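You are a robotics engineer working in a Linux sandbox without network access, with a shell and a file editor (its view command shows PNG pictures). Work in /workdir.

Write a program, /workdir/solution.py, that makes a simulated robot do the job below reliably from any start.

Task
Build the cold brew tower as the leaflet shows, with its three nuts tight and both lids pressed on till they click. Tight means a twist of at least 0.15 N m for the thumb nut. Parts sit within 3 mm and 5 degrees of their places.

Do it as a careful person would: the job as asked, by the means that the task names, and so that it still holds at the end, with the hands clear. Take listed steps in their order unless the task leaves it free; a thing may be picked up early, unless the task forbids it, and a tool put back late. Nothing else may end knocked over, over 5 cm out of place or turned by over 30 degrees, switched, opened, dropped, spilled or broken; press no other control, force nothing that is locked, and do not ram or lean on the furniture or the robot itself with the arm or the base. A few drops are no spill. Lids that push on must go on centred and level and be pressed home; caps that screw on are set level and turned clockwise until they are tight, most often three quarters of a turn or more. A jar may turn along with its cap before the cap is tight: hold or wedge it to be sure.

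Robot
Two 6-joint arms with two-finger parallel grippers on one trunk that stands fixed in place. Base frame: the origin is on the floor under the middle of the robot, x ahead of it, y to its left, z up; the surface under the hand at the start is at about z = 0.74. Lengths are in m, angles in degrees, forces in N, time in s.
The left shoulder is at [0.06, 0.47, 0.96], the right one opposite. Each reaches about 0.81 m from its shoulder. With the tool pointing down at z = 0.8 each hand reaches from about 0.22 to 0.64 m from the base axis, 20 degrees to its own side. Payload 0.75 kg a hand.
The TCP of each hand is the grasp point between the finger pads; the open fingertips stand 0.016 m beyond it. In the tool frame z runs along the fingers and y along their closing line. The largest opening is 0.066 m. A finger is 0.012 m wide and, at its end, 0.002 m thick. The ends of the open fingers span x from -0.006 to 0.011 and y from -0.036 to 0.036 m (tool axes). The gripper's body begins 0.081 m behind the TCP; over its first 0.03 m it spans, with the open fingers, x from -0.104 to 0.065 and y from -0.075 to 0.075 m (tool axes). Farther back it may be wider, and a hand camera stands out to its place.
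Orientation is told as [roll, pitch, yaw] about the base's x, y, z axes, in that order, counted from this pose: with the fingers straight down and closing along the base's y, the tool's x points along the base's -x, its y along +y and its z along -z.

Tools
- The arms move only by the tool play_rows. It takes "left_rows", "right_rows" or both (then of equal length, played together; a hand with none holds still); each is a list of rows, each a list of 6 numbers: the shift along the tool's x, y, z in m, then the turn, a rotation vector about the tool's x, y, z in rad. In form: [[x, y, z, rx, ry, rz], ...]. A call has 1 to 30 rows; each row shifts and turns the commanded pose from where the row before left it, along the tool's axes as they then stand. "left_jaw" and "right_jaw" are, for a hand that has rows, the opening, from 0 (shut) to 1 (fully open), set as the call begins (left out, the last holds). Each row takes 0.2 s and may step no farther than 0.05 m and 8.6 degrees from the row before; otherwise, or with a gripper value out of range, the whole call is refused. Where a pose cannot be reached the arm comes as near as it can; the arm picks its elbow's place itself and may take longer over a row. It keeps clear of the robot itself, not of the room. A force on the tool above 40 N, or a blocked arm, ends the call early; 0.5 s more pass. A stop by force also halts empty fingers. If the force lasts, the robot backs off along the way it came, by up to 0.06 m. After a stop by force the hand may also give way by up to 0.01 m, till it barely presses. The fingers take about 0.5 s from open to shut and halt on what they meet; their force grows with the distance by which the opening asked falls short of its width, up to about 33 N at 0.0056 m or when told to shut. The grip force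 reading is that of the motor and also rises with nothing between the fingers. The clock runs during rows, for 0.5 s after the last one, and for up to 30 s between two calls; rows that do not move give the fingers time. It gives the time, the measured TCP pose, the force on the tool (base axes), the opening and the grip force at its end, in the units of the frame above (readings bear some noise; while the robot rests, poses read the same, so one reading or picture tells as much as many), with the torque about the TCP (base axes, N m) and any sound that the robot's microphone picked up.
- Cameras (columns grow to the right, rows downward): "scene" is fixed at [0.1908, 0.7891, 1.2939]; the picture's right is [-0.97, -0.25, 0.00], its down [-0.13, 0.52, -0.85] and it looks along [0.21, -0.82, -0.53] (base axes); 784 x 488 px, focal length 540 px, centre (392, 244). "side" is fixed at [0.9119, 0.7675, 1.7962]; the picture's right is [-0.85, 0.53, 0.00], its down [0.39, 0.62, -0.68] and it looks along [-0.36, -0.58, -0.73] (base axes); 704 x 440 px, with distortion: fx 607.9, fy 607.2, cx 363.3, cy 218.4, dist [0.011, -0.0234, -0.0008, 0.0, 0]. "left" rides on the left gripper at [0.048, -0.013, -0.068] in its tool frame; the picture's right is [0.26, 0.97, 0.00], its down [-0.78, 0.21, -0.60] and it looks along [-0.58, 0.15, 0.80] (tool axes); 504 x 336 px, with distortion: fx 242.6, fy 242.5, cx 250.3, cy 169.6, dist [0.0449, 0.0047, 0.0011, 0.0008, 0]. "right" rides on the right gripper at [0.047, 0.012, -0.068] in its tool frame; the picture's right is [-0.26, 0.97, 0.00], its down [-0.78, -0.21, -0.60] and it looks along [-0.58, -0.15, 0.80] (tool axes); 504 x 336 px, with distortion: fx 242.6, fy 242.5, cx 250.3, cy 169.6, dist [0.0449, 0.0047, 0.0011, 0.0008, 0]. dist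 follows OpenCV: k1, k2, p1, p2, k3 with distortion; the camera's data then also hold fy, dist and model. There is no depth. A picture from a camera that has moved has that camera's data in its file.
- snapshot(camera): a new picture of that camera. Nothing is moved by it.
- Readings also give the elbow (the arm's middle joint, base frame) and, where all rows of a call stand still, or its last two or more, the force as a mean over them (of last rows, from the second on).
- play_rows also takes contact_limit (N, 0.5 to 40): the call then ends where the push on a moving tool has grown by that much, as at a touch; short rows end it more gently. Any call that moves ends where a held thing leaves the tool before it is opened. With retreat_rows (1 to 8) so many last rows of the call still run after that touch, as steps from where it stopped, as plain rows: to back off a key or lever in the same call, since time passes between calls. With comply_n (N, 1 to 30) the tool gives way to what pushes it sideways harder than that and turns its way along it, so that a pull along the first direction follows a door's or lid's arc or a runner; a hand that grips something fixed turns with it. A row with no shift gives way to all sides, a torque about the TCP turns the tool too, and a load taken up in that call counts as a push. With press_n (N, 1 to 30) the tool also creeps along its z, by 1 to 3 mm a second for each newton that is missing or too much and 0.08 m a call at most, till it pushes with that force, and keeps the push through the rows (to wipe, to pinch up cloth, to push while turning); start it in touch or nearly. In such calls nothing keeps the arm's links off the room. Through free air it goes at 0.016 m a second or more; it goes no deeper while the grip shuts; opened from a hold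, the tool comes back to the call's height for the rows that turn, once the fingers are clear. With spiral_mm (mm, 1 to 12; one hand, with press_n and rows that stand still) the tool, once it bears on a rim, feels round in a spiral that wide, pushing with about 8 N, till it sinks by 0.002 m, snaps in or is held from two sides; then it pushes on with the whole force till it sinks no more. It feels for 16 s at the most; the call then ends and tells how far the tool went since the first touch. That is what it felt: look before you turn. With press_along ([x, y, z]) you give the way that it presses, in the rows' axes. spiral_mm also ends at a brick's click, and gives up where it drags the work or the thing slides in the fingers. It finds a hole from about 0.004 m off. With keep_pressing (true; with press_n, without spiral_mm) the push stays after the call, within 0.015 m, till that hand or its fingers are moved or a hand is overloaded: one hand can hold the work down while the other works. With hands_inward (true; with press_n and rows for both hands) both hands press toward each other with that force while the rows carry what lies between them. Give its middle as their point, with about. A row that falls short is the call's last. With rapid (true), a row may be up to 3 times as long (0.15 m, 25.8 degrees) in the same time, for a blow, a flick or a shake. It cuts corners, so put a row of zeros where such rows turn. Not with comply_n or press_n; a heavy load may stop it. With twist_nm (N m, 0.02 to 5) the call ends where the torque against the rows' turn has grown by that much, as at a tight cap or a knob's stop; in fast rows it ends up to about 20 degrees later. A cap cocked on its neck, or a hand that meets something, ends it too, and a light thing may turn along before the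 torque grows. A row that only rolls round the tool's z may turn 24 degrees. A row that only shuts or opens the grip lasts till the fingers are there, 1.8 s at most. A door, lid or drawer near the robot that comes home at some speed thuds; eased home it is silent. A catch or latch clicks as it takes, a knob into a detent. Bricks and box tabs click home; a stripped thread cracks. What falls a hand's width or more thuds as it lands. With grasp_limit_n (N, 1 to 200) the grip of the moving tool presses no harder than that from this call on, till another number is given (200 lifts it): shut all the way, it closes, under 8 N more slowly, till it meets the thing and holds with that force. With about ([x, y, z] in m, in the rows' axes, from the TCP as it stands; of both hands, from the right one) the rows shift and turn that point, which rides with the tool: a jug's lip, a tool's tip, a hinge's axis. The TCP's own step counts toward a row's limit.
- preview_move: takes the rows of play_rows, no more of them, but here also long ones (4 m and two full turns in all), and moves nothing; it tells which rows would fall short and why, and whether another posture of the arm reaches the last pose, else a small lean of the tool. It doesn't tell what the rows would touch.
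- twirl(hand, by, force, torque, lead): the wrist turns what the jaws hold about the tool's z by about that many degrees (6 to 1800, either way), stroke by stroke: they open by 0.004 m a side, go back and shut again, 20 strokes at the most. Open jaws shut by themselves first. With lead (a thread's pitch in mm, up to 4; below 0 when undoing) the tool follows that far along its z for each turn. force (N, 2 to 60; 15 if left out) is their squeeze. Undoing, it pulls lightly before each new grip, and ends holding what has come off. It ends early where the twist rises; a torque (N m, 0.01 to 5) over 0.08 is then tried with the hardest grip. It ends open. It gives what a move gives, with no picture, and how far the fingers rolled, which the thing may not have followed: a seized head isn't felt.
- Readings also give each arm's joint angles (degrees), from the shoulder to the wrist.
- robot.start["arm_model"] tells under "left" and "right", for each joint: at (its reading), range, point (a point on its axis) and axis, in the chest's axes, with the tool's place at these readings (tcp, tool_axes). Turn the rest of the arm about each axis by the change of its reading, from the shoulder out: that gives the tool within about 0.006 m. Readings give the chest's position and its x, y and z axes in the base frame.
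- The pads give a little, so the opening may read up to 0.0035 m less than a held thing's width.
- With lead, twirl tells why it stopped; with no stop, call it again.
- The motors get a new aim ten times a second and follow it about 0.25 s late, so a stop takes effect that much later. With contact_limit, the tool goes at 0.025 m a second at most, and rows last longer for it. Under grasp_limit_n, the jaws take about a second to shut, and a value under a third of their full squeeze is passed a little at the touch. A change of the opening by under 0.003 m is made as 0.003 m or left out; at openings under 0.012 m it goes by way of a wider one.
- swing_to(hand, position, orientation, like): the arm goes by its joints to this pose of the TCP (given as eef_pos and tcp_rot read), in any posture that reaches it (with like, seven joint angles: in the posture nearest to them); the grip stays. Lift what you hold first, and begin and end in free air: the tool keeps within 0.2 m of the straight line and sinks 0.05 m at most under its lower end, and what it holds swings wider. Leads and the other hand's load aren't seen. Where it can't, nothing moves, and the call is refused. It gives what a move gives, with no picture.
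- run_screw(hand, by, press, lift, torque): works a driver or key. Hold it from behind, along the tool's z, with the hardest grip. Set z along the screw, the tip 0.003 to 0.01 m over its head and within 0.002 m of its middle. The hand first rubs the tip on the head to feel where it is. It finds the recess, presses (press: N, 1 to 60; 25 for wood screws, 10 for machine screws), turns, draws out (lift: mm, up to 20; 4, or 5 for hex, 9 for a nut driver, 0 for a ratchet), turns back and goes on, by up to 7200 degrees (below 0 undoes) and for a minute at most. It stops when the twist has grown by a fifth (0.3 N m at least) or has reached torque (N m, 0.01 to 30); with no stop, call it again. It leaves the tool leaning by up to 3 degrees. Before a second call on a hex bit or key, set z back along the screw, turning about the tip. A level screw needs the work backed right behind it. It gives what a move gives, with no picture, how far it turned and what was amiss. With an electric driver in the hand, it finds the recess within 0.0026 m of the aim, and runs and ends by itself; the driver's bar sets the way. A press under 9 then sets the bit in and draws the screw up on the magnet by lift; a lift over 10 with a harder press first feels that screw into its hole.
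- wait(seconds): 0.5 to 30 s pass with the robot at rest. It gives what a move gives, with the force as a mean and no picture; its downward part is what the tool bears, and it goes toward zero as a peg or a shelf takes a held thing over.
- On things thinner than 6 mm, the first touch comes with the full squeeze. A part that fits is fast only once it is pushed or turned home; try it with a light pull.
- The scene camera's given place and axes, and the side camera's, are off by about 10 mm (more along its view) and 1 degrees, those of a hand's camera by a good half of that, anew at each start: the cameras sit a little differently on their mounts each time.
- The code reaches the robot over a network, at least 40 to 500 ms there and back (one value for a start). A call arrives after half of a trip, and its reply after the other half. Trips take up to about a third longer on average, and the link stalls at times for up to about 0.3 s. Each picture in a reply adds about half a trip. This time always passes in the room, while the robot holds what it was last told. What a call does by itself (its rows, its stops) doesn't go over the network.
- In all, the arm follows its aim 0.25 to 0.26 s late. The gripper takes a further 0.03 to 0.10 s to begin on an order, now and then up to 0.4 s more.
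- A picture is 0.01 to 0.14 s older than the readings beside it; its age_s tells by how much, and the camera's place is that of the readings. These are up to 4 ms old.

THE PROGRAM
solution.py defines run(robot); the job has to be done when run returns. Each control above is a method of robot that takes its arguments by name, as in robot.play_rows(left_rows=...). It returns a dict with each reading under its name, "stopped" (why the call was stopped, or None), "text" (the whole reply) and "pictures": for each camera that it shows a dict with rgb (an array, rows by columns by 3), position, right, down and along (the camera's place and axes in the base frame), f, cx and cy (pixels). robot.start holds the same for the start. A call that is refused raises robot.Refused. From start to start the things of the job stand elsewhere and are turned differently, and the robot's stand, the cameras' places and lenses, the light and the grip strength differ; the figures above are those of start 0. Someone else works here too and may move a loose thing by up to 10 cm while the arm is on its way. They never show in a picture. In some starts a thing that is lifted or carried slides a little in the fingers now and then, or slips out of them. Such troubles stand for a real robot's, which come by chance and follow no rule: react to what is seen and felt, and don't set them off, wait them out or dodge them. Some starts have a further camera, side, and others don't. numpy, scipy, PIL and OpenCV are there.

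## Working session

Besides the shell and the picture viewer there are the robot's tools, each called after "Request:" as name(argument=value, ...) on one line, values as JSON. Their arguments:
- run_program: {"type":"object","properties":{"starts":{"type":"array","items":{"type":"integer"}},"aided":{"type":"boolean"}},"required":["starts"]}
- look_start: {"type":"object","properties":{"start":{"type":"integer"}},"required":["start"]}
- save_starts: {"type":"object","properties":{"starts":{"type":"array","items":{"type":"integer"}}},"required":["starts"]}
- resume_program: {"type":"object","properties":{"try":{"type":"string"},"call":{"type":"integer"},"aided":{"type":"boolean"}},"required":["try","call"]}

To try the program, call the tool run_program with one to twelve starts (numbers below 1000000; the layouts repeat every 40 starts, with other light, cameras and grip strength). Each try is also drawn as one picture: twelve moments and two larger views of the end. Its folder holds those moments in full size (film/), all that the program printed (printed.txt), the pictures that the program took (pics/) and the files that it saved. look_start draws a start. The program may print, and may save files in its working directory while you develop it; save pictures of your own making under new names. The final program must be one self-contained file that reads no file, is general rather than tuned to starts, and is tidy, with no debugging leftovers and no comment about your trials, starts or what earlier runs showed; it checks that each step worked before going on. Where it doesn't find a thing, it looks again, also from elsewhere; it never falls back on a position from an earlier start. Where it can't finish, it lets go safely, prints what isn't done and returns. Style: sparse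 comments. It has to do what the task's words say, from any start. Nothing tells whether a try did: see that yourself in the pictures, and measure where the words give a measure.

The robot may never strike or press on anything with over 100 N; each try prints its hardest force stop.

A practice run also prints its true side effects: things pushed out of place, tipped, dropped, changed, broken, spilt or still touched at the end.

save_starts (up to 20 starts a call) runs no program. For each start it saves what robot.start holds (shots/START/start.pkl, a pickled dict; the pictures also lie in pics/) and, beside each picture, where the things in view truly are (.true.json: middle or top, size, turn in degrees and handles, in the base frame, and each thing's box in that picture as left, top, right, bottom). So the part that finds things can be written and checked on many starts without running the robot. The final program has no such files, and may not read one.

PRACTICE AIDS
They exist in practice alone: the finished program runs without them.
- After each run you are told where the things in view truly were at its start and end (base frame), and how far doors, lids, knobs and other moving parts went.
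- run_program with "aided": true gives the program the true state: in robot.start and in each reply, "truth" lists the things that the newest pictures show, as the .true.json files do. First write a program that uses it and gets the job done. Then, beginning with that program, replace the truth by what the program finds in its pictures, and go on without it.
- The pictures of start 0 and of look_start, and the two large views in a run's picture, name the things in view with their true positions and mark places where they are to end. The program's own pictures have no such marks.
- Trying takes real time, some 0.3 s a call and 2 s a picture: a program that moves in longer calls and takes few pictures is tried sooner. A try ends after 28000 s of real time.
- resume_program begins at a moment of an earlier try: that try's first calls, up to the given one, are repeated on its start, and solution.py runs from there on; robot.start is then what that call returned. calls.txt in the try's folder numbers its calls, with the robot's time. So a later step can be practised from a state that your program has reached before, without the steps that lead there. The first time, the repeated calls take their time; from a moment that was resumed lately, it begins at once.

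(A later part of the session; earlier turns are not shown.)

```bash
cd /workdir; for f in harness.py mk.sh full.py r1.py r2.py ed.py lib.py kv.py ks.py lg.sh tr.py fake1.py fake2.py; do echo "#### $f"; cat dev/$f; done
```

```text
#### harness.py


# ================================================================ DEV HARNESS (not in the final program)
import sys as _sys, types as _types, pickle as _pickle, time as _time, traceback as _tb, os as _os
np.set_printoptions(precision=2, suppress=True, linewidth=200)
_mod = _sys.modules.setdefault('sol', _types.ModuleType('sol'))
def _register():
    for _k, _v in list(globals().items()):
        if isinstance(_v, type) and _v.__module__ in (globals().get('__name__'), 'builtins', 'sol') and _k[0] != '_' and _v.__name__ == _k:
            try: _v.__module__ = 'sol'; setattr(_mod, _k, _v)
            except TypeError: pass
class Rec:
    def __init__(s, robot):
        s.r = robot; s.start = robot.start; s.Refused = getattr(robot, 'Refused', Exception); s.n = 0; s.log = []; s.t = robot.start.get('time', 0); s.truth = robot.start.get('truth')
    def __getattr__(s, name):
        if name.startswith('__'): raise AttributeError(name)
        f = getattr(s.r, name)
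        def call(**kw):
            s.n += 1
            try: o = f(**kw)
            except Exception as e:
                say('REFUSED', name, repr(e)[:300]); raise
            s.t = o.get('time', s.t)
            if 'truth' in o: s.truth = o['truth']
            s.log.append((s.n, name, kw, {k: v for k, v in o.items() if k not in ('pictures', 'text')}))
            odd = {k: v for k, v in o.items() if v is not None and name != 'snapshot' and k not in ('text', 'time', 'pictures', 'truth', 'taken', 'taken ', 'chest position', 'chest axes', 'stops so far', 'truth') and not k.startswith(('left_', 'right_')) and 'joints allow' not in k}
            if odd: say('ODD', name, str(odd)[:260])
            return o
        return call
    def __reduce__(s): return (type(None), ())
MAX_TROUBLE, MAX_REAL, T0 = 6, 9000, _time.time()
REC = None; LINES = []; KEEP = []
def say(*a):
    LINES.append(f"[{REC.n if REC else 0} {REC.t if REC else 0:.0f} {_time.time() - T0:.0f}] " + ' '.join(str(x) for x in a))
    if REC and a and a[0] == 'TROUBLE' and sum(' TROUBLE ' in l for l in LINES) > MAX_TROUBLE or REC and _time.time() - T0 > MAX_REAL and a[0] != 'real' and not str(a[0]).startswith('Traceback'): raise KeyboardInterrupt('dev cap')
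    if not REC: print(LINES[-1])
    elif len(LINES) % 10 == 0: open('say.txt', 'w').write('\n'.join(LINES) + '\n')
def save(name, obj):
    _register(); _pickle.dump(obj, open(name + '.pkl', 'wb'))
def harnessed(fn):
    def run(robot):
        global REC
        REC = Rec(robot); t = _time.time()
        try: fn(REC)
        except BaseException: say(_tb.format_exc()); print(_tb.format_exc()[-300:])
        finally:
            say('real', round(_time.time() - t), 'cpu', round(_time.process_time()))
            open('say.txt', 'w').write('\n'.join(LINES) + '\n'); save('calls', REC.log); save('keep', KEEP); print(LINES[-1])
    return run
def keep(tag, views, things, b):
    if not things or not views: return
    KEEP.append((len(LINES), tag, [(v.arm.hand, _png(v), v.pose, v.tools, v.widths) for v in views],
                 [(t.name, t.seat, t.holder and t.holder.hand, t.shape if t.name == 'tower' else None) for t in things],
                 [(t.name, t.seat, t.holder and t.holder.hand) for t in b.things if t not in things], REC and REC.truth))
def restore(robot, path, n=0):
    _register()
    b = _pickle.load(open(path, 'rb')); robot.n = getattr(b, 'call_no', n)
    for a in b.arms: a.robot = robot; a.__dict__.setdefault('way_out', None)
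    for t in b.things: t.shape = SHAPES[t.name]
    return b
def checkpoint(b, name):
    b.call_no = REC.n; say('CHECKPOINT', name); save('cp_' + name, b)
    open('say.txt', 'w').write('\n'.join(LINES) + '\n')
def dump_stock(b, views, spots):
    for v in views: v.__dict__.pop('tones', None)
    if b.built: save(f'stock{REC.n}', (b, views, spots, REC.truth))
def start_no(): return int(_os.getcwd().split('start')[-1])
def _png(v):
    if not hasattr(v, 'png'): v.png = cv2.imencode('.jpg', v.rgb, [cv2.IMWRITE_JPEG_QUALITY, 97, cv2.IMWRITE_JPEG_SAMPLING_FACTOR, cv2.IMWRITE_JPEG_SAMPLING_FACTOR_444])[1]
    return v.png
#### mk.sh
#!/bin/sh
cd /workdir; (cat src/*.py dev/harness.py; for f in "$@"; do cat dev/$f; done) > solution.py; python3 -m py_compile solution.py
#### full.py
run = harnessed(run)
#### r1.py
def steps_from(path, indices):
    def go(robot):
        b = restore(robot, path)
        for a in b.arms: a.read(robot.start)
        try:
            for i in indices:
                checkpoint(b, str(i)); say('=====', LEAFLET[i].name)
                b.carry_out(LEAFLET[i])
            checkpoint(b, 'end')
        except Exception as e: say('STOPPED', repr(e))
        b.finish()
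    return harnessed(go)
#### r2.py
run = steps_from('/workdir/runs/021_start4/cp_13.pkl', [13])
#### ed.py
def sub(p,*pairs):
    if isinstance(pairs[0],str): pairs=list(zip(pairs[::2],pairs[1::2]))
    p='/workdir/src/'+p;s=open(p).read()
    for a,b in pairs:
        assert s.count(a)==1,(s.count(a),a)
        s=s.replace(a,b)
    open(p,'w').write(s)
def between(p,a,b,new):
    p='/workdir/src/'+p;s=open(p).read();i=s.index(a);j=s.index(b,i) if b else len(s)
    open(p,'w').write(s[:i]+new+s[j:])
#### lib.py
import glob,sys,types,pickle,json,time
_m=sys.modules.setdefault('sol',types.ModuleType('sol'))
for _f in sorted(glob.glob('/workdir/src/*.py'))+['/workdir/dev/harness.py']: exec(compile(open(_f).read(),_f,'exec'),_m.__dict__)
globals().update({k:v for k,v in _m.__dict__.items() if not k.startswith('__')})
sol=_m;_m._register()
sys.path.insert(0,'/workdir/dev')
from mont import mont,gam
def rundir(n): return glob.glob(f'/workdir/runs/{int(n):03d}_*')[0]
def ld(n,name): return pickle.load(open(f'{rundir(n)}/{name}.pkl','rb'))
def upright(v,g=.7): return gam(np.ascontiguousarray(v.rgb[::-1,::-1,::-1]),g)
def ld(n,name,s=None): return pickle.load(open(glob.glob(f'/workdir/runs/{int(n):03d}_start{"*" if s is None else s}')[0]+f'/{name}.pkl','rb'))
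def overlay(v,things,around=None,size=320,zoom=None,others=None,g=1):
    c=around if around is not None else things[0];T=c.seen_in(v);px=v.project(carry(T,c.shape.skin));px=np.clip(px,0,[503,335]);lo,hi=px.min(0),px.max(0)
    S=max(hi-lo)*1.15+10 if zoom is None else zoom;k=size/S;o=(lo+hi)/2-S/2
    im=cv2.warpAffine(np.clip(v.tones,0,255).astype(np.uint8)[...,::-1],np.array([[k,0,-o[0]*k],[0,k,-o[1]*k]]),(size,size),flags=cv2.INTER_CUBIC)
    for t,col in zip(things,itertools.cycle([(0,255,0),(255,0,255),(0,255,255)])):
        P,_=outline(t,v,others or things)
        for p in (v.project(carry(t.seen_in(v),P))-o)*k: cv2.circle(im,(int(p[0]*8),int(p[1]*8)),6,col,-1,cv2.LINE_AA,3)
    return np.ascontiguousarray(im[::-1,::-1])
#### kv.py
# kv.py RUN [start] idx...   : shows KEEP entries with overlays
from lib import *
class KV(View):
    def __init__(s, b, hand, png, pose, tools, widths):
        arm = dict(zip(SHOULDER, b.arms))[hand]; p = arm.lens
        s.arm, s.rgb = arm, cv2.imdecode(png, 1)
        s.focal = np.array([p["f"], p.get("fy", p["f"])]); s.centre = np.array([p["cx"], p["cy"]]); s.bend = np.asarray(p.get("dist", np.zeros(5)), float)
        s.pose, s.eye, s.tools, s.widths = pose, pose[:3, 3], tools, widths
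def rd(n, s=None): return glob.glob(f'/workdir/runs/{int(n):03d}_start{"*" if s is None else s}')[0]
def anyb(d):
    c = sorted(glob.glob(d + '/cp_*.pkl')) + glob.glob(d + '/last.pkl') + [f'/workdir/dev/b{d.split("start")[-1]}.pkl']
    return pickle.load(open(c[0], 'rb'))
def entry(b, e):
    line, tag, vs, ts, os_ = e[:5]; arms = dict(zip(SHOULDER, b.arms))
    def mk(name, seat, holder, shape=None):
        t = Thing(name, seat, shape); t.holder = holder and arms[holder]; return t
    return [KV(b, *v) for v in vs], [mk(*t) for t in ts], [mk(*t) for t in os_]
if __name__ == '__main__':
    a = sys.argv[1].split(':'); d = rd(*a); b = anyb(d); K = pickle.load(open(d + '/keep.pkl', 'rb'))
    if len(sys.argv) == 2:
        print(' | '.join(f'{i} {e[1]} {e[3][0][0]} L{e[0]}' for i, e in enumerate(K))); sys.exit()
    opts = dict(x.split('=') for x in sys.argv[2:] if '=' in x); ims = []; labs = []
    for x in sys.argv[2:]:
        if '=' in x: continue
        i, *j = x.split('.'); V, T, O = entry(b, K[int(i)])
        for k, v in enumerate(V):
            if j and str(k) not in j[0]: continue
            ims.append(upright(v) if 'full' in opts else overlay(v, [] if 'bare' in opts else T, T[0], size=int(opts.get('size', 300)), zoom=float(opts['zoom']) if 'zoom' in opts else None, others=T + O))
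            labs.append(f'{i}.{k} {K[int(i)][1]} {v.arm.hand[0]}')
    mont(ims, int(opts.get('cols', min(len(ims), 2 if 'full' in opts else 4))), '/workdir/pics/m.png', labs)
#### ks.py
# ks.py RUN:START:CALL[:tag[:views]] ... [opts]  : shows the KEEP entries made at those calls
from kv import *
import functools
@functools.cache
def load(r,s):
    d=rd(r,s); L=open(d+'/say.txt').read().split('\n'); L=[l for l in L if l.startswith('[')]
    return anyb(d),pickle.load(open(d+'/keep.pkl','rb')),L
def at(r,s,call,tag=None):
    b,K,L=load(r,s); return [(b,e) for e in K if L[e[0]-1].startswith(f'[{call} ') and (not tag or e[1]==tag)]
if __name__=='__main__':
    opts=dict(x.split('=') for x in sys.argv[1:] if '=' in x); ims=[];labs=[]
    for x in sys.argv[1:]:
        if '=' in x: continue
        r,s,call,*rest=x.split(':'); tag=rest[0] if rest else None
        for b,e in at(r,s,call,tag)[:1 if tag else None]:
            V,T,O=entry(b,e)
            for k,v in enumerate(V):
                if len(rest)>1 and str(k) not in rest[1]: continue
                if 'full' in opts:
                    im=np.ascontiguousarray(gam(np.ascontiguousarray(v.rgb[...,::-1]),.7))
                    if 'bare' not in opts:
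                        for t,col in zip(T,itertools.cycle([(0,255,0),(255,0,255)])):
                            for p in v.project(carry(t.seen_in(v),outline(t,v,T+O)[0])): cv2.circle(im,(int(p[0]*8),int(p[1]*8)),5,col,-1,cv2.LINE_AA,3)
                    ims.append(np.ascontiguousarray(im[::-1,::-1]))
                else: ims.append(overlay(v,[] if 'bare' in opts else T,T[0],size=int(opts.get('size',300)),zoom=float(opts['zoom']) if 'zoom' in opts else None,others=T+O))
                labs.append(f'{s}:{call}.{k} {e[1]} {v.arm.hand[0]}')
    mont(ims,int(opts.get('cols',min(len(ims),3 if 'full' in opts else 4))),'/workdir/pics/m.png',labs)
#### lg.sh
#!/bin/sh
# lg.sh RUN START from to [width]
sed 's/np.float64//g; s/array//g' /workdir/runs/0$1_start$2/say.txt | awk -v a=$3 -v b=$4 '/^\[/{n=substr($1,2)+0} {if (n>=a && n<=b) print}' | sed -E 's/^\[([0-9]+) [0-9]+ [0-9]+\]/\1/; s/  +/ /g' | cut -c1-${5:-150}
#### tr.py
# tr.py RUN:START a b [names]: calls with forces and truth of named things
from lib import *
from kv import rd
d=rd(*sys.argv[1].split(':')); C=pickle.load(open(d+'/calls.pkl','rb'))
a,b=int(sys.argv[2]),int(sys.argv[3]); names=sys.argv[4:]
last={}
for n,name,kw,o in C:
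    if a<=n<=b:
        s=f"{n} {o.get('time',0):.0f} {name[:5]} "
        if name=='play_rows':
            h='left' if 'left_rows' in kw else 'right'
            s+=f"{h[0]} r{len(kw[h+'_rows'])} j{kw.get(h+'_jaw','')!s:.4} pos {np.array(o[h+'_eef_pos'])*1000} q {np.delete(o[h+'_joint angles'],2).round()} F {o[h+'_wrist_force']} w {o[h+'_grip_width']} {str(o['stopped'] or '')[:60]}"
        if name=='snapshot': s+=kw['camera']
        for t in o.get('truth') or []:
            if any(x in t['name'] for x in names):
                p=np.array(t['centre'])*1000
                if all(norm(p-x)>0.4 for x in last.setdefault(t['name'],[])[-30:]): s+=f"\n      {t['name']} {p} yaw {t['yaw']} tilt {t['tilt']}"; last[t['name']].append(p)
        print(s)
#### fake1.py
from fake0 import *
class Fake1(Fake):
    turns=0
    def play_rows(s,**kw):
        for h in SHOULDER:
            if h+'_jaw' in kw:
                s.w[h]=kw[h+'_jaw']*.066 or s.next
        o=super().play_rows(**kw)
        if 'twist_nm' in kw:
            s.turns+=1
            if s.turns>3: o['stopped']='stopped: the torque grew'
        return o
    def reply(s):
        o=super().reply();o['heard']=s.snap
        for h in SHOULDER: o[h+'_wrist_torque']=[0,0,.07]
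        return o
    snap=''
def fake(s):
    f=Fake1(s);f.next=.006;R=sol.REC=sol.Rec(f);b=sol.restore(R,f'/workdir/dev/b{s}.pkl')
    for t in b.things: t.astray=False
    for a in b.arms: f.q[a.hand]=a.reading-lag(a.hand,a.reading)[0]
    f.snapshot=lambda camera:{'pictures':{camera:dict(f.start['pictures'][camera],position=[9,9,9])}}
    sol.fit=lambda *a,**k:(.8,200);sol.likeness=lambda *a,**k:1.;sol.keep=lambda *a:0;sol.save=lambda *a:0
    l0=sol.lag;sol.lag=lambda h,q:(l0(h,q)[0],0*l0(h,q)[1])
    t0=sol.Hands.take;h0=sol.Builder.hold_post;p0=sol.Builder.press;c0=sol.Builder.carry_out
    def take(self,arm,thing,grip,*a): f.next=grip.width;return t0(self,arm,thing,grip,*a)
    def hold(self,arm,grip,*a): f.next=grip.width;h0(self,arm,grip,*a);f.next=.024 if grip.width>.01 else .006;f.turns=0
    def press(self,*a): f.snap='snap';p0(self,*a);f.snap=''
    sol.Hands.take=take;sol.Builder.hold_post=hold;sol.Builder.press=press
    def say(*a):
        if a[0] in SHOW: print(f'[{R.n} {f.t:.0f} {time.process_time():.0f}]',*a,flush=True)
    sol.say=say
    return b
SHOW=('plan','slide','stand','press','TROUBLE','screw','relay','start thread','set down','turn')
if __name__=='__main__':
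    b=fake(int(sys.argv[1]))
    for st in LEAFLET: b.carry_out(st)
    b.finish()
#### fake2.py
from fake1 import *
b=fake(int(sys.argv[1]));n=int(sys.argv[2]);b.stand()
for st in LEAFLET[:n]:
    t=[t for t in b.things if t.name==st.name and t not in b.built][0];t.seat=b.target(st);b.built.append(t)
for st in LEAFLET[n:]: b.carry_out(st)
b.finish()
```

```bash
cd /workdir; ls runs/024_start60 | head -50; ls runs/024_start60/film | head -20; for s in 53 54 55 56 57 58 59 60 61 62; do echo "== $s"; grep -E "TROUBLE|=====|^\[.*real" runs/024_start$s/say.txt | sed -E 's/^\[([0-9]+) ([0-9]+) ([0-9]+)\]/\1\/\2\/\3/' | cut -c1-110 | tr '\n' ';' | sed 's/=====//g; s/TROUBLE Trouble/T/g'; echo; done
```

```text
calls.pkl
calls.txt
cp_0.pkl
cp_1.pkl
cp_10.pkl
cp_11.pkl
cp_12.pkl
cp_13.pkl
cp_14.pkl
cp_15.pkl
cp_16.pkl
cp_17.pkl
cp_18.pkl
cp_2.pkl
cp_3.pkl
cp_4.pkl
cp_5.pkl
cp_6.pkl
cp_7.pkl
cp_8.pkl
cp_9.pkl
film
film.png
keep.pkl
pics
printed.txt
say.txt
solution.py
stock115.pkl
stock1876.pkl
stock353.pkl
00_0s.png
01_77s.png
02_175s.png
03_408s.png
04_812s.png
05_1119s.png
06_1381s.png
07_1889s.png
08_2577s.png
09_3173s.png
10_3710s.png
11_4323s.png
== 53
93/161/241  coaster;196/402/458  beaker;247/502/551  brown lid;260/534/575 T('the brown lid has moved');369/764/795  sleeve;421/853/879  sleeve;476/951/971  sleeve;532/1047/1063  shelf;581/1134/1155 T("the tower isn't where it was");648/1251/1280 T("the tower isn't where it was");722/1379/1421  cup;794/1500/1546  filter;839/1590/1623  sleeve;904/1696/1726  sleeve;955/1789/1827  sleeve;1020/1897/1944  shelf;1054/1967/2000 T("the tower isn't where it was");1057/1975/2006 T('no place to set the shelf down');1058/1975/2007 T('no place to set the shelf down');1059/1975/2008 T('no place to set the shelf down');    say('TROUBLE',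 repr(error) if isinstance(error, Trouble) else _tb.format_exc())  #D;    if REC and a and a[0] == 'TROUBLE' and sum(' TROUBLE ' in l for l in LINES) > MAX_TROUBLE or REC and _time;1059/1975/2008 real 2008 cpu 207;
== 54
140/267/330  coaster;249/487/520  beaker;309/596/627  brown lid;388/765/798  sleeve;531/973/1017  sleeve;586/1066/1111  sleeve;656/1175/1241  shelf;684/1241/1311 T("the tower isn't where it was");686/1247/1318 T('no place to set the shelf down');687/1247/1319 T('no place to set the shelf down');688/1247/1320 T('no place to set the shelf down');689/1247/1322 T('no place to set the shelf down');690/1247/1323 T('no place to set the shelf down');691/1247/1324 T('no place to set the shelf down');    say('TROUBLE', repr(error) if isinstance(error, Trouble) else _tb.format_exc())  #D;    if REC and a and a[0] == 'TROUBLE' and sum(' TROUBLE ' in l for l in LINES) > MAX_TROUBLE or REC and _time;691/1247/1324 real 1324 cpu 153;
== 55
94/200/274  coaster;213/524/525  beaker;267/654/653  brown lid;333/826/807  sleeve;386/940/907  sleeve;450/1071/1037  sleeve;545/1252/1228  shelf;616/1395/1383 T("the tower isn't where it was");736/1651/1649  cup;812/1814/1819  filter;863/1920/1901  sleeve;939/2076/2055  sleeve;987/2180/2152  sleeve;1063/2341/2320  shelf;1108/2442/2427 T("the tower isn't where it was");1198/2628/2620  nut;1363/3058/4197  nut;1391/3128/4258 T('no way to bring the nut in');1552/3536/4890 T('no way to hold the tower');1559/3564/4913 T('no way to hold the tower');1569/3600/4935 T('no way to hold the tower');1575/3622/4952 T('no way to hold the tower');    say('TROUBLE', repr(error) if isinstance(error, Trouble) else _tb.format_exc())  #D;    if REC and a and a[0] == 'TROUBLE' and sum(' TROUBLE ' in l for l in LINES) > MAX_TROUBLE or REC and _time;1575/3622/4952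 real 4952 cpu 311;
== 56
117/224/289  coaster;301/575/630  beaker;392/747/824  brown lid;408/781/853 T('the brown lid has moved');456/872/926 T("the brown lid wasn't caught");479/922/965 TROUBLE Halted('the brown lid has slipped from the fingers');583/1130/1159  sleeve;636/1214/1254  sleeve;675/1276/1312 T("the tower isn't where it was");743/1408/1448  sleeve;797/1501/1550  shelf;891/1651/1763 TROUBLE Halted('the shelf has slipped from the fingers');982/1821/1885 T('the shelf is nowhere to be seen');1072/1992/2029 T('the shelf is nowhere to be seen');    say('TROUBLE', repr(error) if isinstance(error, Trouble) else _tb.format_exc())  #D;    if REC and a and a[0] == 'TROUBLE' and sum(' TROUBLE ' in l for l in LINES) > MAX_TROUBLE or REC and _time;1072/1992/2029 real 2029 cpu 243;
== 57
93/155/244  coaster;199/399/451 T("the coaster isn't in its place");285/575/573 T('the coaster is nowhere to be seen');366/734/696 T('the coaster is nowhere to be seen');444/892/810 T('the coaster is nowhere to be seen');524/1049/926 T('the coaster is nowhere to be seen');609/1211/1039 T('the coaster is nowhere to be seen');686/1361/1156 T('the coaster is nowhere to be seen');    say('TROUBLE', repr(error) if isinstance(error, Trouble) else _tb.format_exc())  #D;    if REC and a and a[0] == 'TROUBLE' and sum(' TROUBLE ' in l for l in LINES) > MAX_TROUBLE or REC and _time;686/1361/1156 real 1156 cpu 157;
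== 58
117/219/294  coaster;123/240/348 T('no free way for the left arm');409/772/887  beaker;463/879/989  brown lid;533/1027/1137  sleeve;608/1142/1268 T("the sleeve isn't in its place");695/1300/1403 T('the sleeve is nowhere to be seen');787/1476/1535 T('the sleeve is nowhere to be seen');874/1636/1658 T('the sleeve is nowhere to be seen');970/1816/1795 T('the sleeve is nowhere to be seen');1062/1990/1914 T('the sleeve is nowhere to be seen');    say('TROUBLE', repr(error) if isinstance(error, Trouble) else _tb.format_exc())  #D;    if REC and a and a[0] == 'TROUBLE' and sum(' TROUBLE ' in l for l in LINES) > MAX_TROUBLE or REC and _time;1062/1990/1914 real 1913 cpu 265;
== 59
96/172/254  coaster;227/480/529  beaker;310/652/729  brown lid;381/820/898  sleeve;427/912/983  sleeve;464/981/1044 T("the tower isn't where it was");513/1086/1141 T("the tower isn't where it was");608/1273/1343 T("the tower isn't where it was");616/1301/1362 T("the tower isn't where it was");622/1320/1379 T("the tower isn't where it was");633/1352/1403  sleeve;688/1460/1516  shelf;728/1542/1627 T("the tower isn't where it was");767/1626/1696 TROUBLE Halted('the shelf has slipped from the fingers');    say('TROUBLE', repr(error) if isinstance(error, Trouble) else _tb.format_exc())  #D;    if REC and a and a[0] == 'TROUBLE' and sum(' TROUBLE ' in l for l in LINES) > MAX_TROUBLE or REC and _time;767/1626/1696 real 1696 cpu 201;
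== 60
115/246/309  coaster;226/500/523  beaker;279/607/630  brown lid;334/739/762  sleeve;405/893/911  sleeve;455/992/998  sleeve;520/1114/1125  shelf;549/1185/1202 T("the tower isn't where it was");606/1301/1318 T("the tower isn't where it was");772/1600/1641  cup;825/1712/1759  filter;875/1819/1841  sleeve;925/1918/1940  sleeve;975/2017/2041  sleeve;1016/2098/2102 T("the tower isn't where it was");1086/2249/2235  shelf;1160/2385/2387  nut;1383/2875/4215  nut;1467/3056/4524 T("the tower isn't where it was");1575/3354/5707  nut;1746/3783/7317  tank;1786/3871/7406 T("the tower isn't where it was");1856/4018/7561  pale lid;1923/4152/7696 T("the tower isn't where it was");1944/4210/7756  needle;1999/4322/7854 real 7854 cpu 375;
== 61
96/187/260  coaster;196/452/480  beaker;254/578/605  brown lid;326/758/763  sleeve;376/858/857  sleeve;428/969/962  sleeve;477/1069/1065  shelf;498/1121/1110 TROUBLE Halted('the shelf has slipped from the fingers');537/1208/1184 TROUBLE Halted('the shelf has slipped from the fingers');579/1303/1272 TROUBLE Halted('the shelf has slipped from the fingers');680/1522/1491  cup;734/1635/1599  filter;783/1741/1690  sleeve;829/1834/1786  sleeve;876/1931/1882  sleeve;952/2073/2033  shelf;1042/2240/2212  nut;1196/2630/3469  nut;1323/2943/4121 TROUBLE Traceback (most recent call last):;1344/2990/4161 TROUBLE Traceback (most recent call last):;1365/3040/4206 TROUBLE Traceback (most recent call last):;1388/3096/4253 TROUBLE Traceback (most recent call last):;    say('TROUBLE', repr(error) if isinstance(error, Trouble) else _tb.format_exc())  #D;    if REC and a and a[0] == 'TROUBLE' and sum(' TROUBLE ' in l for l in LINES) > MAX_TROUBLE or REC and _time;1388/3096/4253 real 4253 cpu 301;
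== 62
119/250/304  coaster;240/520/534  beaker;306/660/680  brown lid;411/925/968  sleeve;450/996/1038 T("the tower isn't where it was");544/1180/1188 T('the sleeve is nowhere to be seen');618/1332/1312 T('the sleeve is nowhere to be seen');693/1488/1437 T('the sleeve is nowhere to be seen');768/1644/1550 T('the sleeve is nowhere to be seen');843/1798/1665 T('the sleeve is nowhere to be seen');919/1956/1781 T('the sleeve is nowhere to be seen');    say('TROUBLE', repr(error) if isinstance(error, Trouble) else _tb.format_exc())  #D;    if REC and a and a[0] == 'TROUBLE' and sum(' TROUBLE ' in l for l in LINES) > MAX_TROUBLE or REC and _time;919/1956/1781 real 1781 cpu 240;
```

View /workdir/start0/pics/000_side.png

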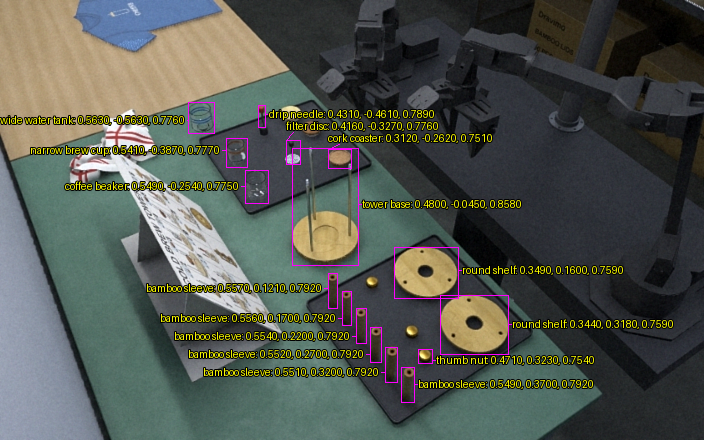

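View /workdir/runs/024_start60/film.png

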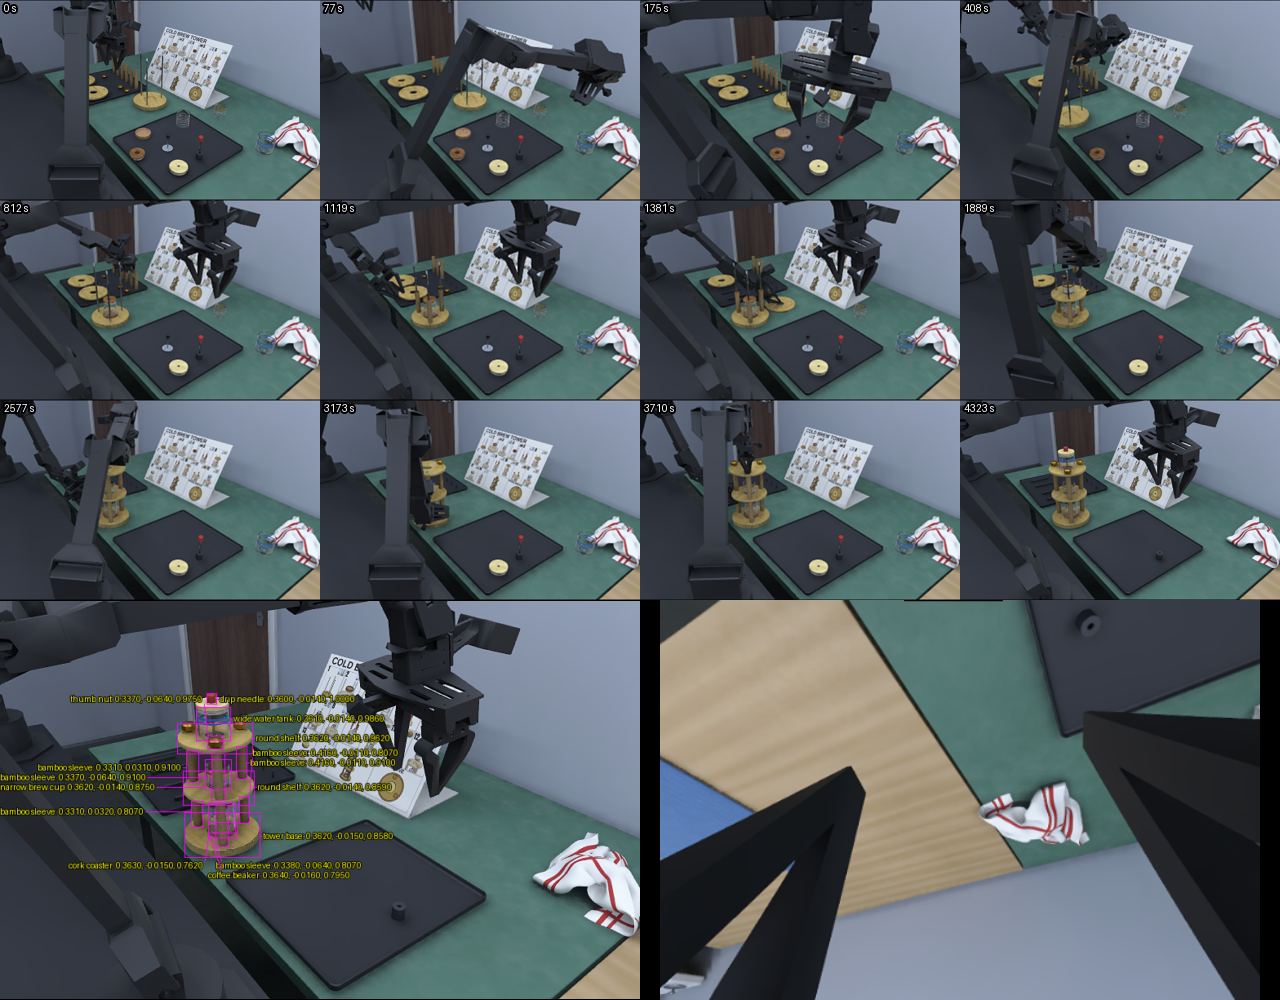

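```bash
cd /workdir; dev/lg.sh 24 60 515 830 175
```

```text
520 tower 0.79 939 [ 1.43 -1.07 -0. ] [ 0.18 -0.03 -0.54] 0.42 [('r', (2.6)), ('l', (0.9))]
520 CHECK sleeve 0.95 158 [-0.4 -0.02 0.36] [-0.12 -0.02]
520 CHECKPOINT 6
520 ===== shelf
525 inspect shelf 1.12 [ 0.52 -0.83 -0.32] [393.75 203.25 754.3 ]
525 plan shelf left 1.27 (0.042, 50, ([-19., 50., 85., -52., 71., 133.]))
530 last look 0.55 77 0.93 [-0.03 0.29 -0.08]
534 grip 51.7 [ 0.83 -1.12 3.25]
536 in hand 1 0.75 84 pad [ 0.46 1.05 -1.26] foot [ 0.37 0.22 -3.41] [-1.25 0.79 2.57] 50.0
536 bring 1.27 [[-73.0, 24.0, 81.0, 53.0, 68.0, -95.0], [-73.0, 35.0, 90.0, 62.0, 57.0, -114.0]]
539 in hand 1 0.77 88 pad [-0.04 0.24 -0.11] foot [ 0.14 -0.11 -0.17] [0.34 0.02 0.38] 50.0
549 in hand 1 0.79 90 pad [-0.03 0.1 -0. ] foot [ 0. 0.03 -0.01] [ 0.1 -0.1 0.09] 50.0
549 tower 0.62 40 [1.11 1.06 1.15] [-0.05 0.03 0.49] 0.41 [('r', (0.2))]
549 TROUBLE Trouble("the tower isn't where it was")
554 in hand 1 0.8 91 pad [-0.04 0.05 -0.03] foot [-0. -0.01 -0.01] [0.09 0.01 0.04] 50.0
557 in hand 1 0.82 93 pad [ 0.01 -0.04 0.01] foot [-0.01 -0.01 0.02] [-0.03 -0.01 -0.03] 50.0
562 set down shelf [520.77 14.21 738.65]
570 tower 0.83 954 [0.71 0.15 0.07] [-0.03 -0.03 0.16] 0.38 [('l', (1.1)), ('r', (2.5))]
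570 tower 0.83 951 [ 0. -0.04 0.05] [-0.02 -0.02 0.03] 0.35 [('l', (0.3)), ('r', (0.3))]
570 tower 0.83 947 [ 0. -0.01 0. ] [-0. -0. -0.] 0.35 [('l', (0.1)), ('r', (0.0))]
575 inspect shelf 1.03 [ 1.97 0.01 -0.32] [522.74 14.22 738.32]
575 plan shelf left 0.68 (0.042, 50, ([ -51., 54., 78., 80., 32., -109.]))
579 last look 0.67 98 0.95 [0.15 0.24 0.32]
584 grip 50.3 [-0.08 0.15 1.83]
586 in hand 1 0.81 84 pad [1.36 0.14 1.23] foot [ 1.67 -0.78 0.5 ] [0.31 0.18 1.5 ] 50.3
586 bring 1.27 [[-72.0, 25.0, 79.0, 52.0, 70.0, -92.0], [-72.0, 36.0, 88.0, 60.0, 58.0, -110.0]]
589 in hand 1 0.79 83 pad [-0. 0.32 -0.05] foot [ 0.06 0.15 -0.17] [ 0.11 -0.19 0.29] 50.0
597 in hand 1 0.8 84 pad [-0.06 0.14 -0.02] foot [-0.06 0.12 -0.05] [ 0.04 -0.26 0.07] 50.0
597 tower 0.75 74 [0.56 0.33 0.67] [0.03 0.02 0.15] 0.38 [('r', (0.6)), ('r', (1.6))]
597 mate 0.76 71 [-0.05 -0.14 0.04]
597 against 0.74 281 [2.88 1.61 0.78] [-0.32 -0.07 0.37]
597 off [ 2.65 -0.02 133.98] 1.0 1.27
604 probed [ 0.57 0.88 124.46] [ 0.95 -0.25 -3.6 ] [-1.2 1.3 3.3]
606 in hand 1 0.79 82 pad [-0.08 0.08 -0.68] foot [ 0.57 -0.94 -0.31] [0.54 4.37 0.11] 50.0
606 tower 0.62 25 [ 2.63 1.48 -0.01] [-0.03 0.05 0.11] 0.4 [('r', (0.2))]
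606 TROUBLE Trouble("the tower isn't where it was")
611 in hand 1 0.77 79 pad [-0.08 0.12 -0. ] foot [-0.14 0.19 -0.09] [ 0.01 -0.84 0.11] 50.0
614 in hand 1 0.81 82 pad [-0.05 -0.06 0.02] foot [-0.04 0.02 0.25] [ 0.16 -0.23 -0.26] 50.0
619 set down shelf [520.25 4.4 738.65]
626 tower 0.79 898 [ 2.26 0.82 -0.19] [-0.01 -0.04 -0.05] 0.35 [('l', (1.4)), ('r', (4.0))]
626 tower 0.78 888 [-0.03 -0.01 0.05] [-0.01 -0. 0. ] 0.34 [('l', (0.1)), ('r', (0.1))]
626 tower 0.78 885 [ 0. -0. -0.] [-0. -0. 0.] 0.34 [('l', (0.0)), ('r', (0.0))]
631 inspect shelf 1.11 [ 2.4 -0.63 -0.56] [522.65 3.77 738.08]
631 plan shelf left 0.65 (0.042, 50, ([ -49., 54., 79., 88., 22., -107.]))
636 last look 0.62 91 0.94 [0.06 0.06 0.07]
641 grip 50.3 [ 0.74 -0.74 0.65]
643 in hand 1 0.8 83 pad [ 1.44 0.56 -0.04] foot [ 1.17 0.93 -0.32] [-0.67 0.01 -0.1 ] 50.0
643 bring 1.27 [[-72.0, 25.0, 80.0, 52.0, 68.0, -91.0], [-72.0, 35.0, 89.0, 61.0, 57.0, -110.0]]
646 in hand 1 0.72 77 pad [-0.03 0.01 -1.38] foot [ 0.15 0.03 -0.65] [ 0.3 1.69 -0.88] 49.6
654 in hand 1 0.73 79 pad [ 0.07 -0.15 -0.03] foot [-0.03 0.05 -0.03] [-0.24 0.03 -0.19] 49.6
654 tower 0.75 99 [ 0.99 0.49 -0.2 ] [ 0.01 0.02 -0.34] 0.37 [('r', (0.5)), ('r', (2.0))]
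654 mate 0.73 80 [ 0.08 -0.15 0.04]
654 against 0.6 224 [ 3.49 2.46 -0.49] [-0.51 0.41 0.2 ]
654 off [ 2.13 0.81 132.12] 0.7 1.27
658 probed [ -0.33 0.13 124. ] [ 0.41 -0.47 -0.33] [ 0.6 -0.7 4.2]
658 in? [ 0.16 -0.33 1. ]
664 in hand 1 0.72 87 pad [-0.23 0.35 -1.01] foot [ 0.48 -0.9 -0.81] [-0.16 7.81 -0.16] 49.6
664 tower 0.71 100 [ 3.51 3.33 -0.46] [-0.06 0.05 0.68] 0.37 [('r', (1.5)), ('r', (0.7))]
664 mate 0.76 65 [ 0.04 -0.15 -0.11]
664 against 0.75 276 [3.19 0.77 1.57] [-0.1 0.27 0.31]
664 off [ 0.47 -1.54 133.96] 7.8 1.27
668 probed [ -0.11 0.11 122.87] [ 1.38 -0.98 2.15] [-0.5 1.3 6.1]
668 in? [0.9 2.16 1.14]
674 in hand 1 0.79 99 pad [-0.44 -0.18 -0.61] foot [-0.34 -0.31 -0.51] [-0.02 1.06 -0.15] 49.6
674 tower 0.75 119 [2.89 0.48 0.53] [-0.02 0.08 -0.03] 0.44 [('l', (1.8)), ('r', (0.5)), ('r', (3.4))]
674 mate 0.76 77 [ 0.08 -0.12 0.25]
674 against 0.54 202 [ 2.75 0.9 -1.23] [-0.4 0.13 0.14]
674 off [ 0.19 -0.25 131.35] 0.9 1.26
676 probed [ 0.29 -0.34 123.74] [ 1.35 -0.34 -1.66] [0.1 0. 4.6]
676 in? [ 0.52 -1.65 0.71]
682 in hand 1 0.93 107 pad [-0.12 0.02 0.12] foot [ 0.24 -0.39 0.61] [ 0.24 2.72 -0.56] 49.6
682 tower 0.69 118 [2.65 0.77 0.09] [0.01 0.04 0.04] 0.48 [('l', (1.3)), ('r', (1.8)), ('r', (0.7))]
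682 mate 0.7 79 [ 0.04 -0.09 0.08]
682 against 0.52 184 [ 3.3 1.91 -0.67] [0.1 1.63 0.47]
682 off [ 0.54 0.51 133.46] 4.1 1.25
690 probed [ -0.55 -0.52 123.03] [ 1.22 0.04 -1.05] [-0.7 -0.1 5.4]
690 in? [ 0.52 -1.04 0.87]
696 in hand 1 0.68 99 pad [ 0.29 -0.12 -1.61] foot [ 0.78 -1.3 -1.98] [-0.06 4.71 0.59] 49.6
696 tower 0.76 157 [3.01 1.88 0.48] [0.01 0.07 0.32] 0.55 [('l', (2.1)), ('r', (0.7)), ('r', (1.1))]
696 mate 0.77 78 [-0.1 0.1 0.01]
696 against 0.68 204 [4.32 1.41 1.79] [-0.32 0.63 0.12]
696 off [ 1.64 -1.95 133.44] 4.9 1.25
702 probed [ -0.48 -0.43 124.41] [ 0.27 -0.25 1.05] [-0.3 0.9 5.3]
702 in? [0.82 1.04 1.37]
708 in hand 1 0.79 116 pad [ 0.28 -0.01 -0.32] foot [ 0.37 -0.18 -0.32] [0.07 0.54 0.03] 49.6
708 tower 0.79 159 [4.2 1.33 1.39] [-0.01 0.02 -0.52] 0.56 [('l', (1.0)), ('r', (1.5)), ('r', (0.9))]
708 mate 0.83 100 [ 0.02 -0.05 0.07]
708 against 0.82 253 [3.33 0.24 1.48] [-0.6 0.27 -0.02]
708 off [ -1.2 -1.85 134.97] 1.1 1.26
715 probed [ 0.7 -0.79 125.35] [ 1.25 -0.42 -1.12] [1.7 0.4 3.9]
715 in? [ 0.16 -1.11 0.92]
721 in hand 1 0.76 112 pad [ 0.14 -0.11 -0.1 ] foot [ 0.15 -0.06 0. ] [ 0.12 -0.43 -0.1 ] 49.6
721 tower 0.77 151 [3.48 0.69 1.24] [-0.03 -0.01 0.06] 0.54 [('l', (1.3)), ('r', (1.0)), ('r', (1.9))]
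721 mate 0.78 88 [ 0.03 -0.09 0.06]
721 against 0.85 243 [4.27 1.9 1.65] [-0.41 0.39 0.1 ]
721 off [ 2.23 -0.3 134.24] 0.4 1.26
728 probed [ -0.07 0.79 124.21] [ 1.47 1.16 -0.45] [0.4 2. 5.1]
728 in? [ 1.52 -0.44 0.98]
734 in hand 1 0.7 104 pad [ 0.02 -0.14 -0.08] foot [-0.03 0.06 0.08] [ 0.13 -1.04 -0.18] 49.6
734 tower 0.74 147 [4.17 1.8 1.74] [-0.04 0.02 -0.01] 0.55 [('l', (1.0)), ('r', (1.6)), ('r', (1.4))]
734 mate 0.77 82 [ 0.02 -0.1 0.04]
734 against 0.67 198 [4.49 3.3 2.17] [-0.59 0.6 0.64]
734 off [ -0.58 2.86 134. ] 1.2 1.26
739 probed [ -0.93 -0.9 123.95] [ 0.9 -1.23 2.3 ] [-3.1 2.6 8. ]
739 in? [1.03 2.3 1.49]
745 in hand 1 0.85 125 pad [-0.29 -0.07 -0.75] foot [-0.09 -0.13 -0.23] [ 0.17 0.71 -0.64] 49.6
745 tower 0.62 63 [4.15 3.85 1.63] [-0.05 0.11 -0.75] 0.65 [('l', (0.7)), ('r', (1.2)), ('r', (0.1))]
745 mate 0.9 35 [ 0.04 -0.73 -0. ]
745 against 0.68 239 [3.2 0.6 2.41] [-0.1 0.33 0.38]
745 off [ -0.66 -2.63 132.63] 1.2 1.25
750 probed [ 0.83 0.23 123.49] [ 0.78 0.44 -7.43] [ 0.4 -0.4 1.5]
752 in hand 1 0.83 115 pad [ 0.11 -0.05 -0.31] foot [ 0.16 0.05 -0. ] [ 0.16 -0.44 -0.36] 49.6
752 tower 0.9 38 [ 2.48 0.95 -0.03] [-0.02 0.05 0.13] 0.69 [('l', (0.1))]
752 mate 0.62 8 [ 0.78 -0.12 -0.01]
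752 against 0.67 104 [3.66 0.76 2.08] [-0.13 0.46 0.31]
752 in? [ 0.35 -4.51 0.07]
753 lower 76 [ 0.31 -0.12 -0.4 ] [ 0.5 -1.2 1. ]
754 lower 37 [ 0.05 0.04 -0.24] [ 0. -0.4 1.1]
755 lower -2 [ 0.69 -0.29 5.48] [-3.6 9. 6.4]
764 tower 0.7 353 [ 3.31 0.48 -1.39] [ 0.03 -0.05 0.91] 0.64 [('r', (4.2)), ('l', (1.9))]
764 CHECK shelf 0.68 285 [-0.1 -1.1 5.43] [-0.13 0.11]
772 tower 0.77 860 [-1.98 0.35 0.73] [ 0.02 -0.22 -0.21] 0.43 [('r', (3.3)), ('l', (2.4)), ('l', (4.1)), ('l', (3.7))]
772 CHECK shelf 0.64 537 [-0.28 -0.36 1.66] [-0.08 0.27]
772 CHECKPOINT 7
772 ===== cup
781 inspect cup 1.3 [-0.2 -1.81 -1.6 ] [ 723.92 -284.53 738.06]
781 plan cup right 1.22 (0.0, 70, ([ 12., 56., 78., -26., -26., 19.]))
787 last look 0.53 150 1.08 [ 0.75 -0.07 -1.33]
791 grip 45.2 [0.11 0.65 0.69]
793 in hand 1 0.53 205 pad [-2.07 -0.55 0.88] foot [-2.08 -0.32 0.87] [-0.04 -0.09 0.22] 45.2
793 bring 1.22 [[47.0, 7.0, 110.0, -80.0, -26.0, 69.0], [47.0, 25.0, 118.0, -43.0, -39.0, 26.0]]
796 in hand 1 0.37 143 pad [2.52 0.43 0.26] foot [ 1.68 -0.06 0.29] [-0.04 0.98 -0.12] 44.5
799 tower 0.79 296 [ 2.19 -0.26 4.12] [ 0.05 -0.29 0.19] 0.19 [('l', (0.2))]
811 in hand 1 0.48 110 pad [ 0.49 0.04 -0.13] foot [-0.51 0.78 -0.13] [-0.37 0.62 1.04] 44.5
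811 tower 0.76 783 [-0.53 0.95 1.51] [ 0.01 -0.05 -0.19] 0.17 [('r', (2.0)), ('l', (0.8)), ('l', (1.0))]
811 mate 0.86 350 [ 0.08 -0.1 -0.03]
811 against 0.48 193 [-1.45 0.2 -1.12] [ 0.37 -0.99 -1.01]
811 off [-2.84 -3.88 24.73] 0.4 1.22
814 probed [ 0.05 0.07 24.85] [-0.97 0.02 -8.98] [0.9 2. 2.1]
816 in hand 1 0.46 103 pad [ 0.44 -0.17 0.09] foot [0.13 0.02 0.09] [-0.12 0.21 0.29] 44.5
816 tower 0.73 480 [ 0.56 -0.5 -1.33] [-0.07 -0.07 -0.47] 0.07 [('r', (1.9)), ('l', (0.5))]
816 mate 0.8 162 [-0.04 -0.14 -0.03]
816 against 0.41 55 [ 0.1 -1.31 -0.87] [ 0.05 -0.8 -0.1 ]
816 in? [ 1.61 -8.48 0.69]
817 lower -2 [1.13 1.36 2.76] [-2.6 -4.1 4.2]
825 tower 0.78 766 [ 0.18 -1.15 -1.47] [ 0.07 -0.05 0.52] 0.14 [('l', (0.2)), ('r', (2.2))]
825 CHECK cup 0.6 224 [ 0.64 -0.01 0.17] [ 0.36 -0.28]
825 CHECKPOINT 8
825 ===== filter
```

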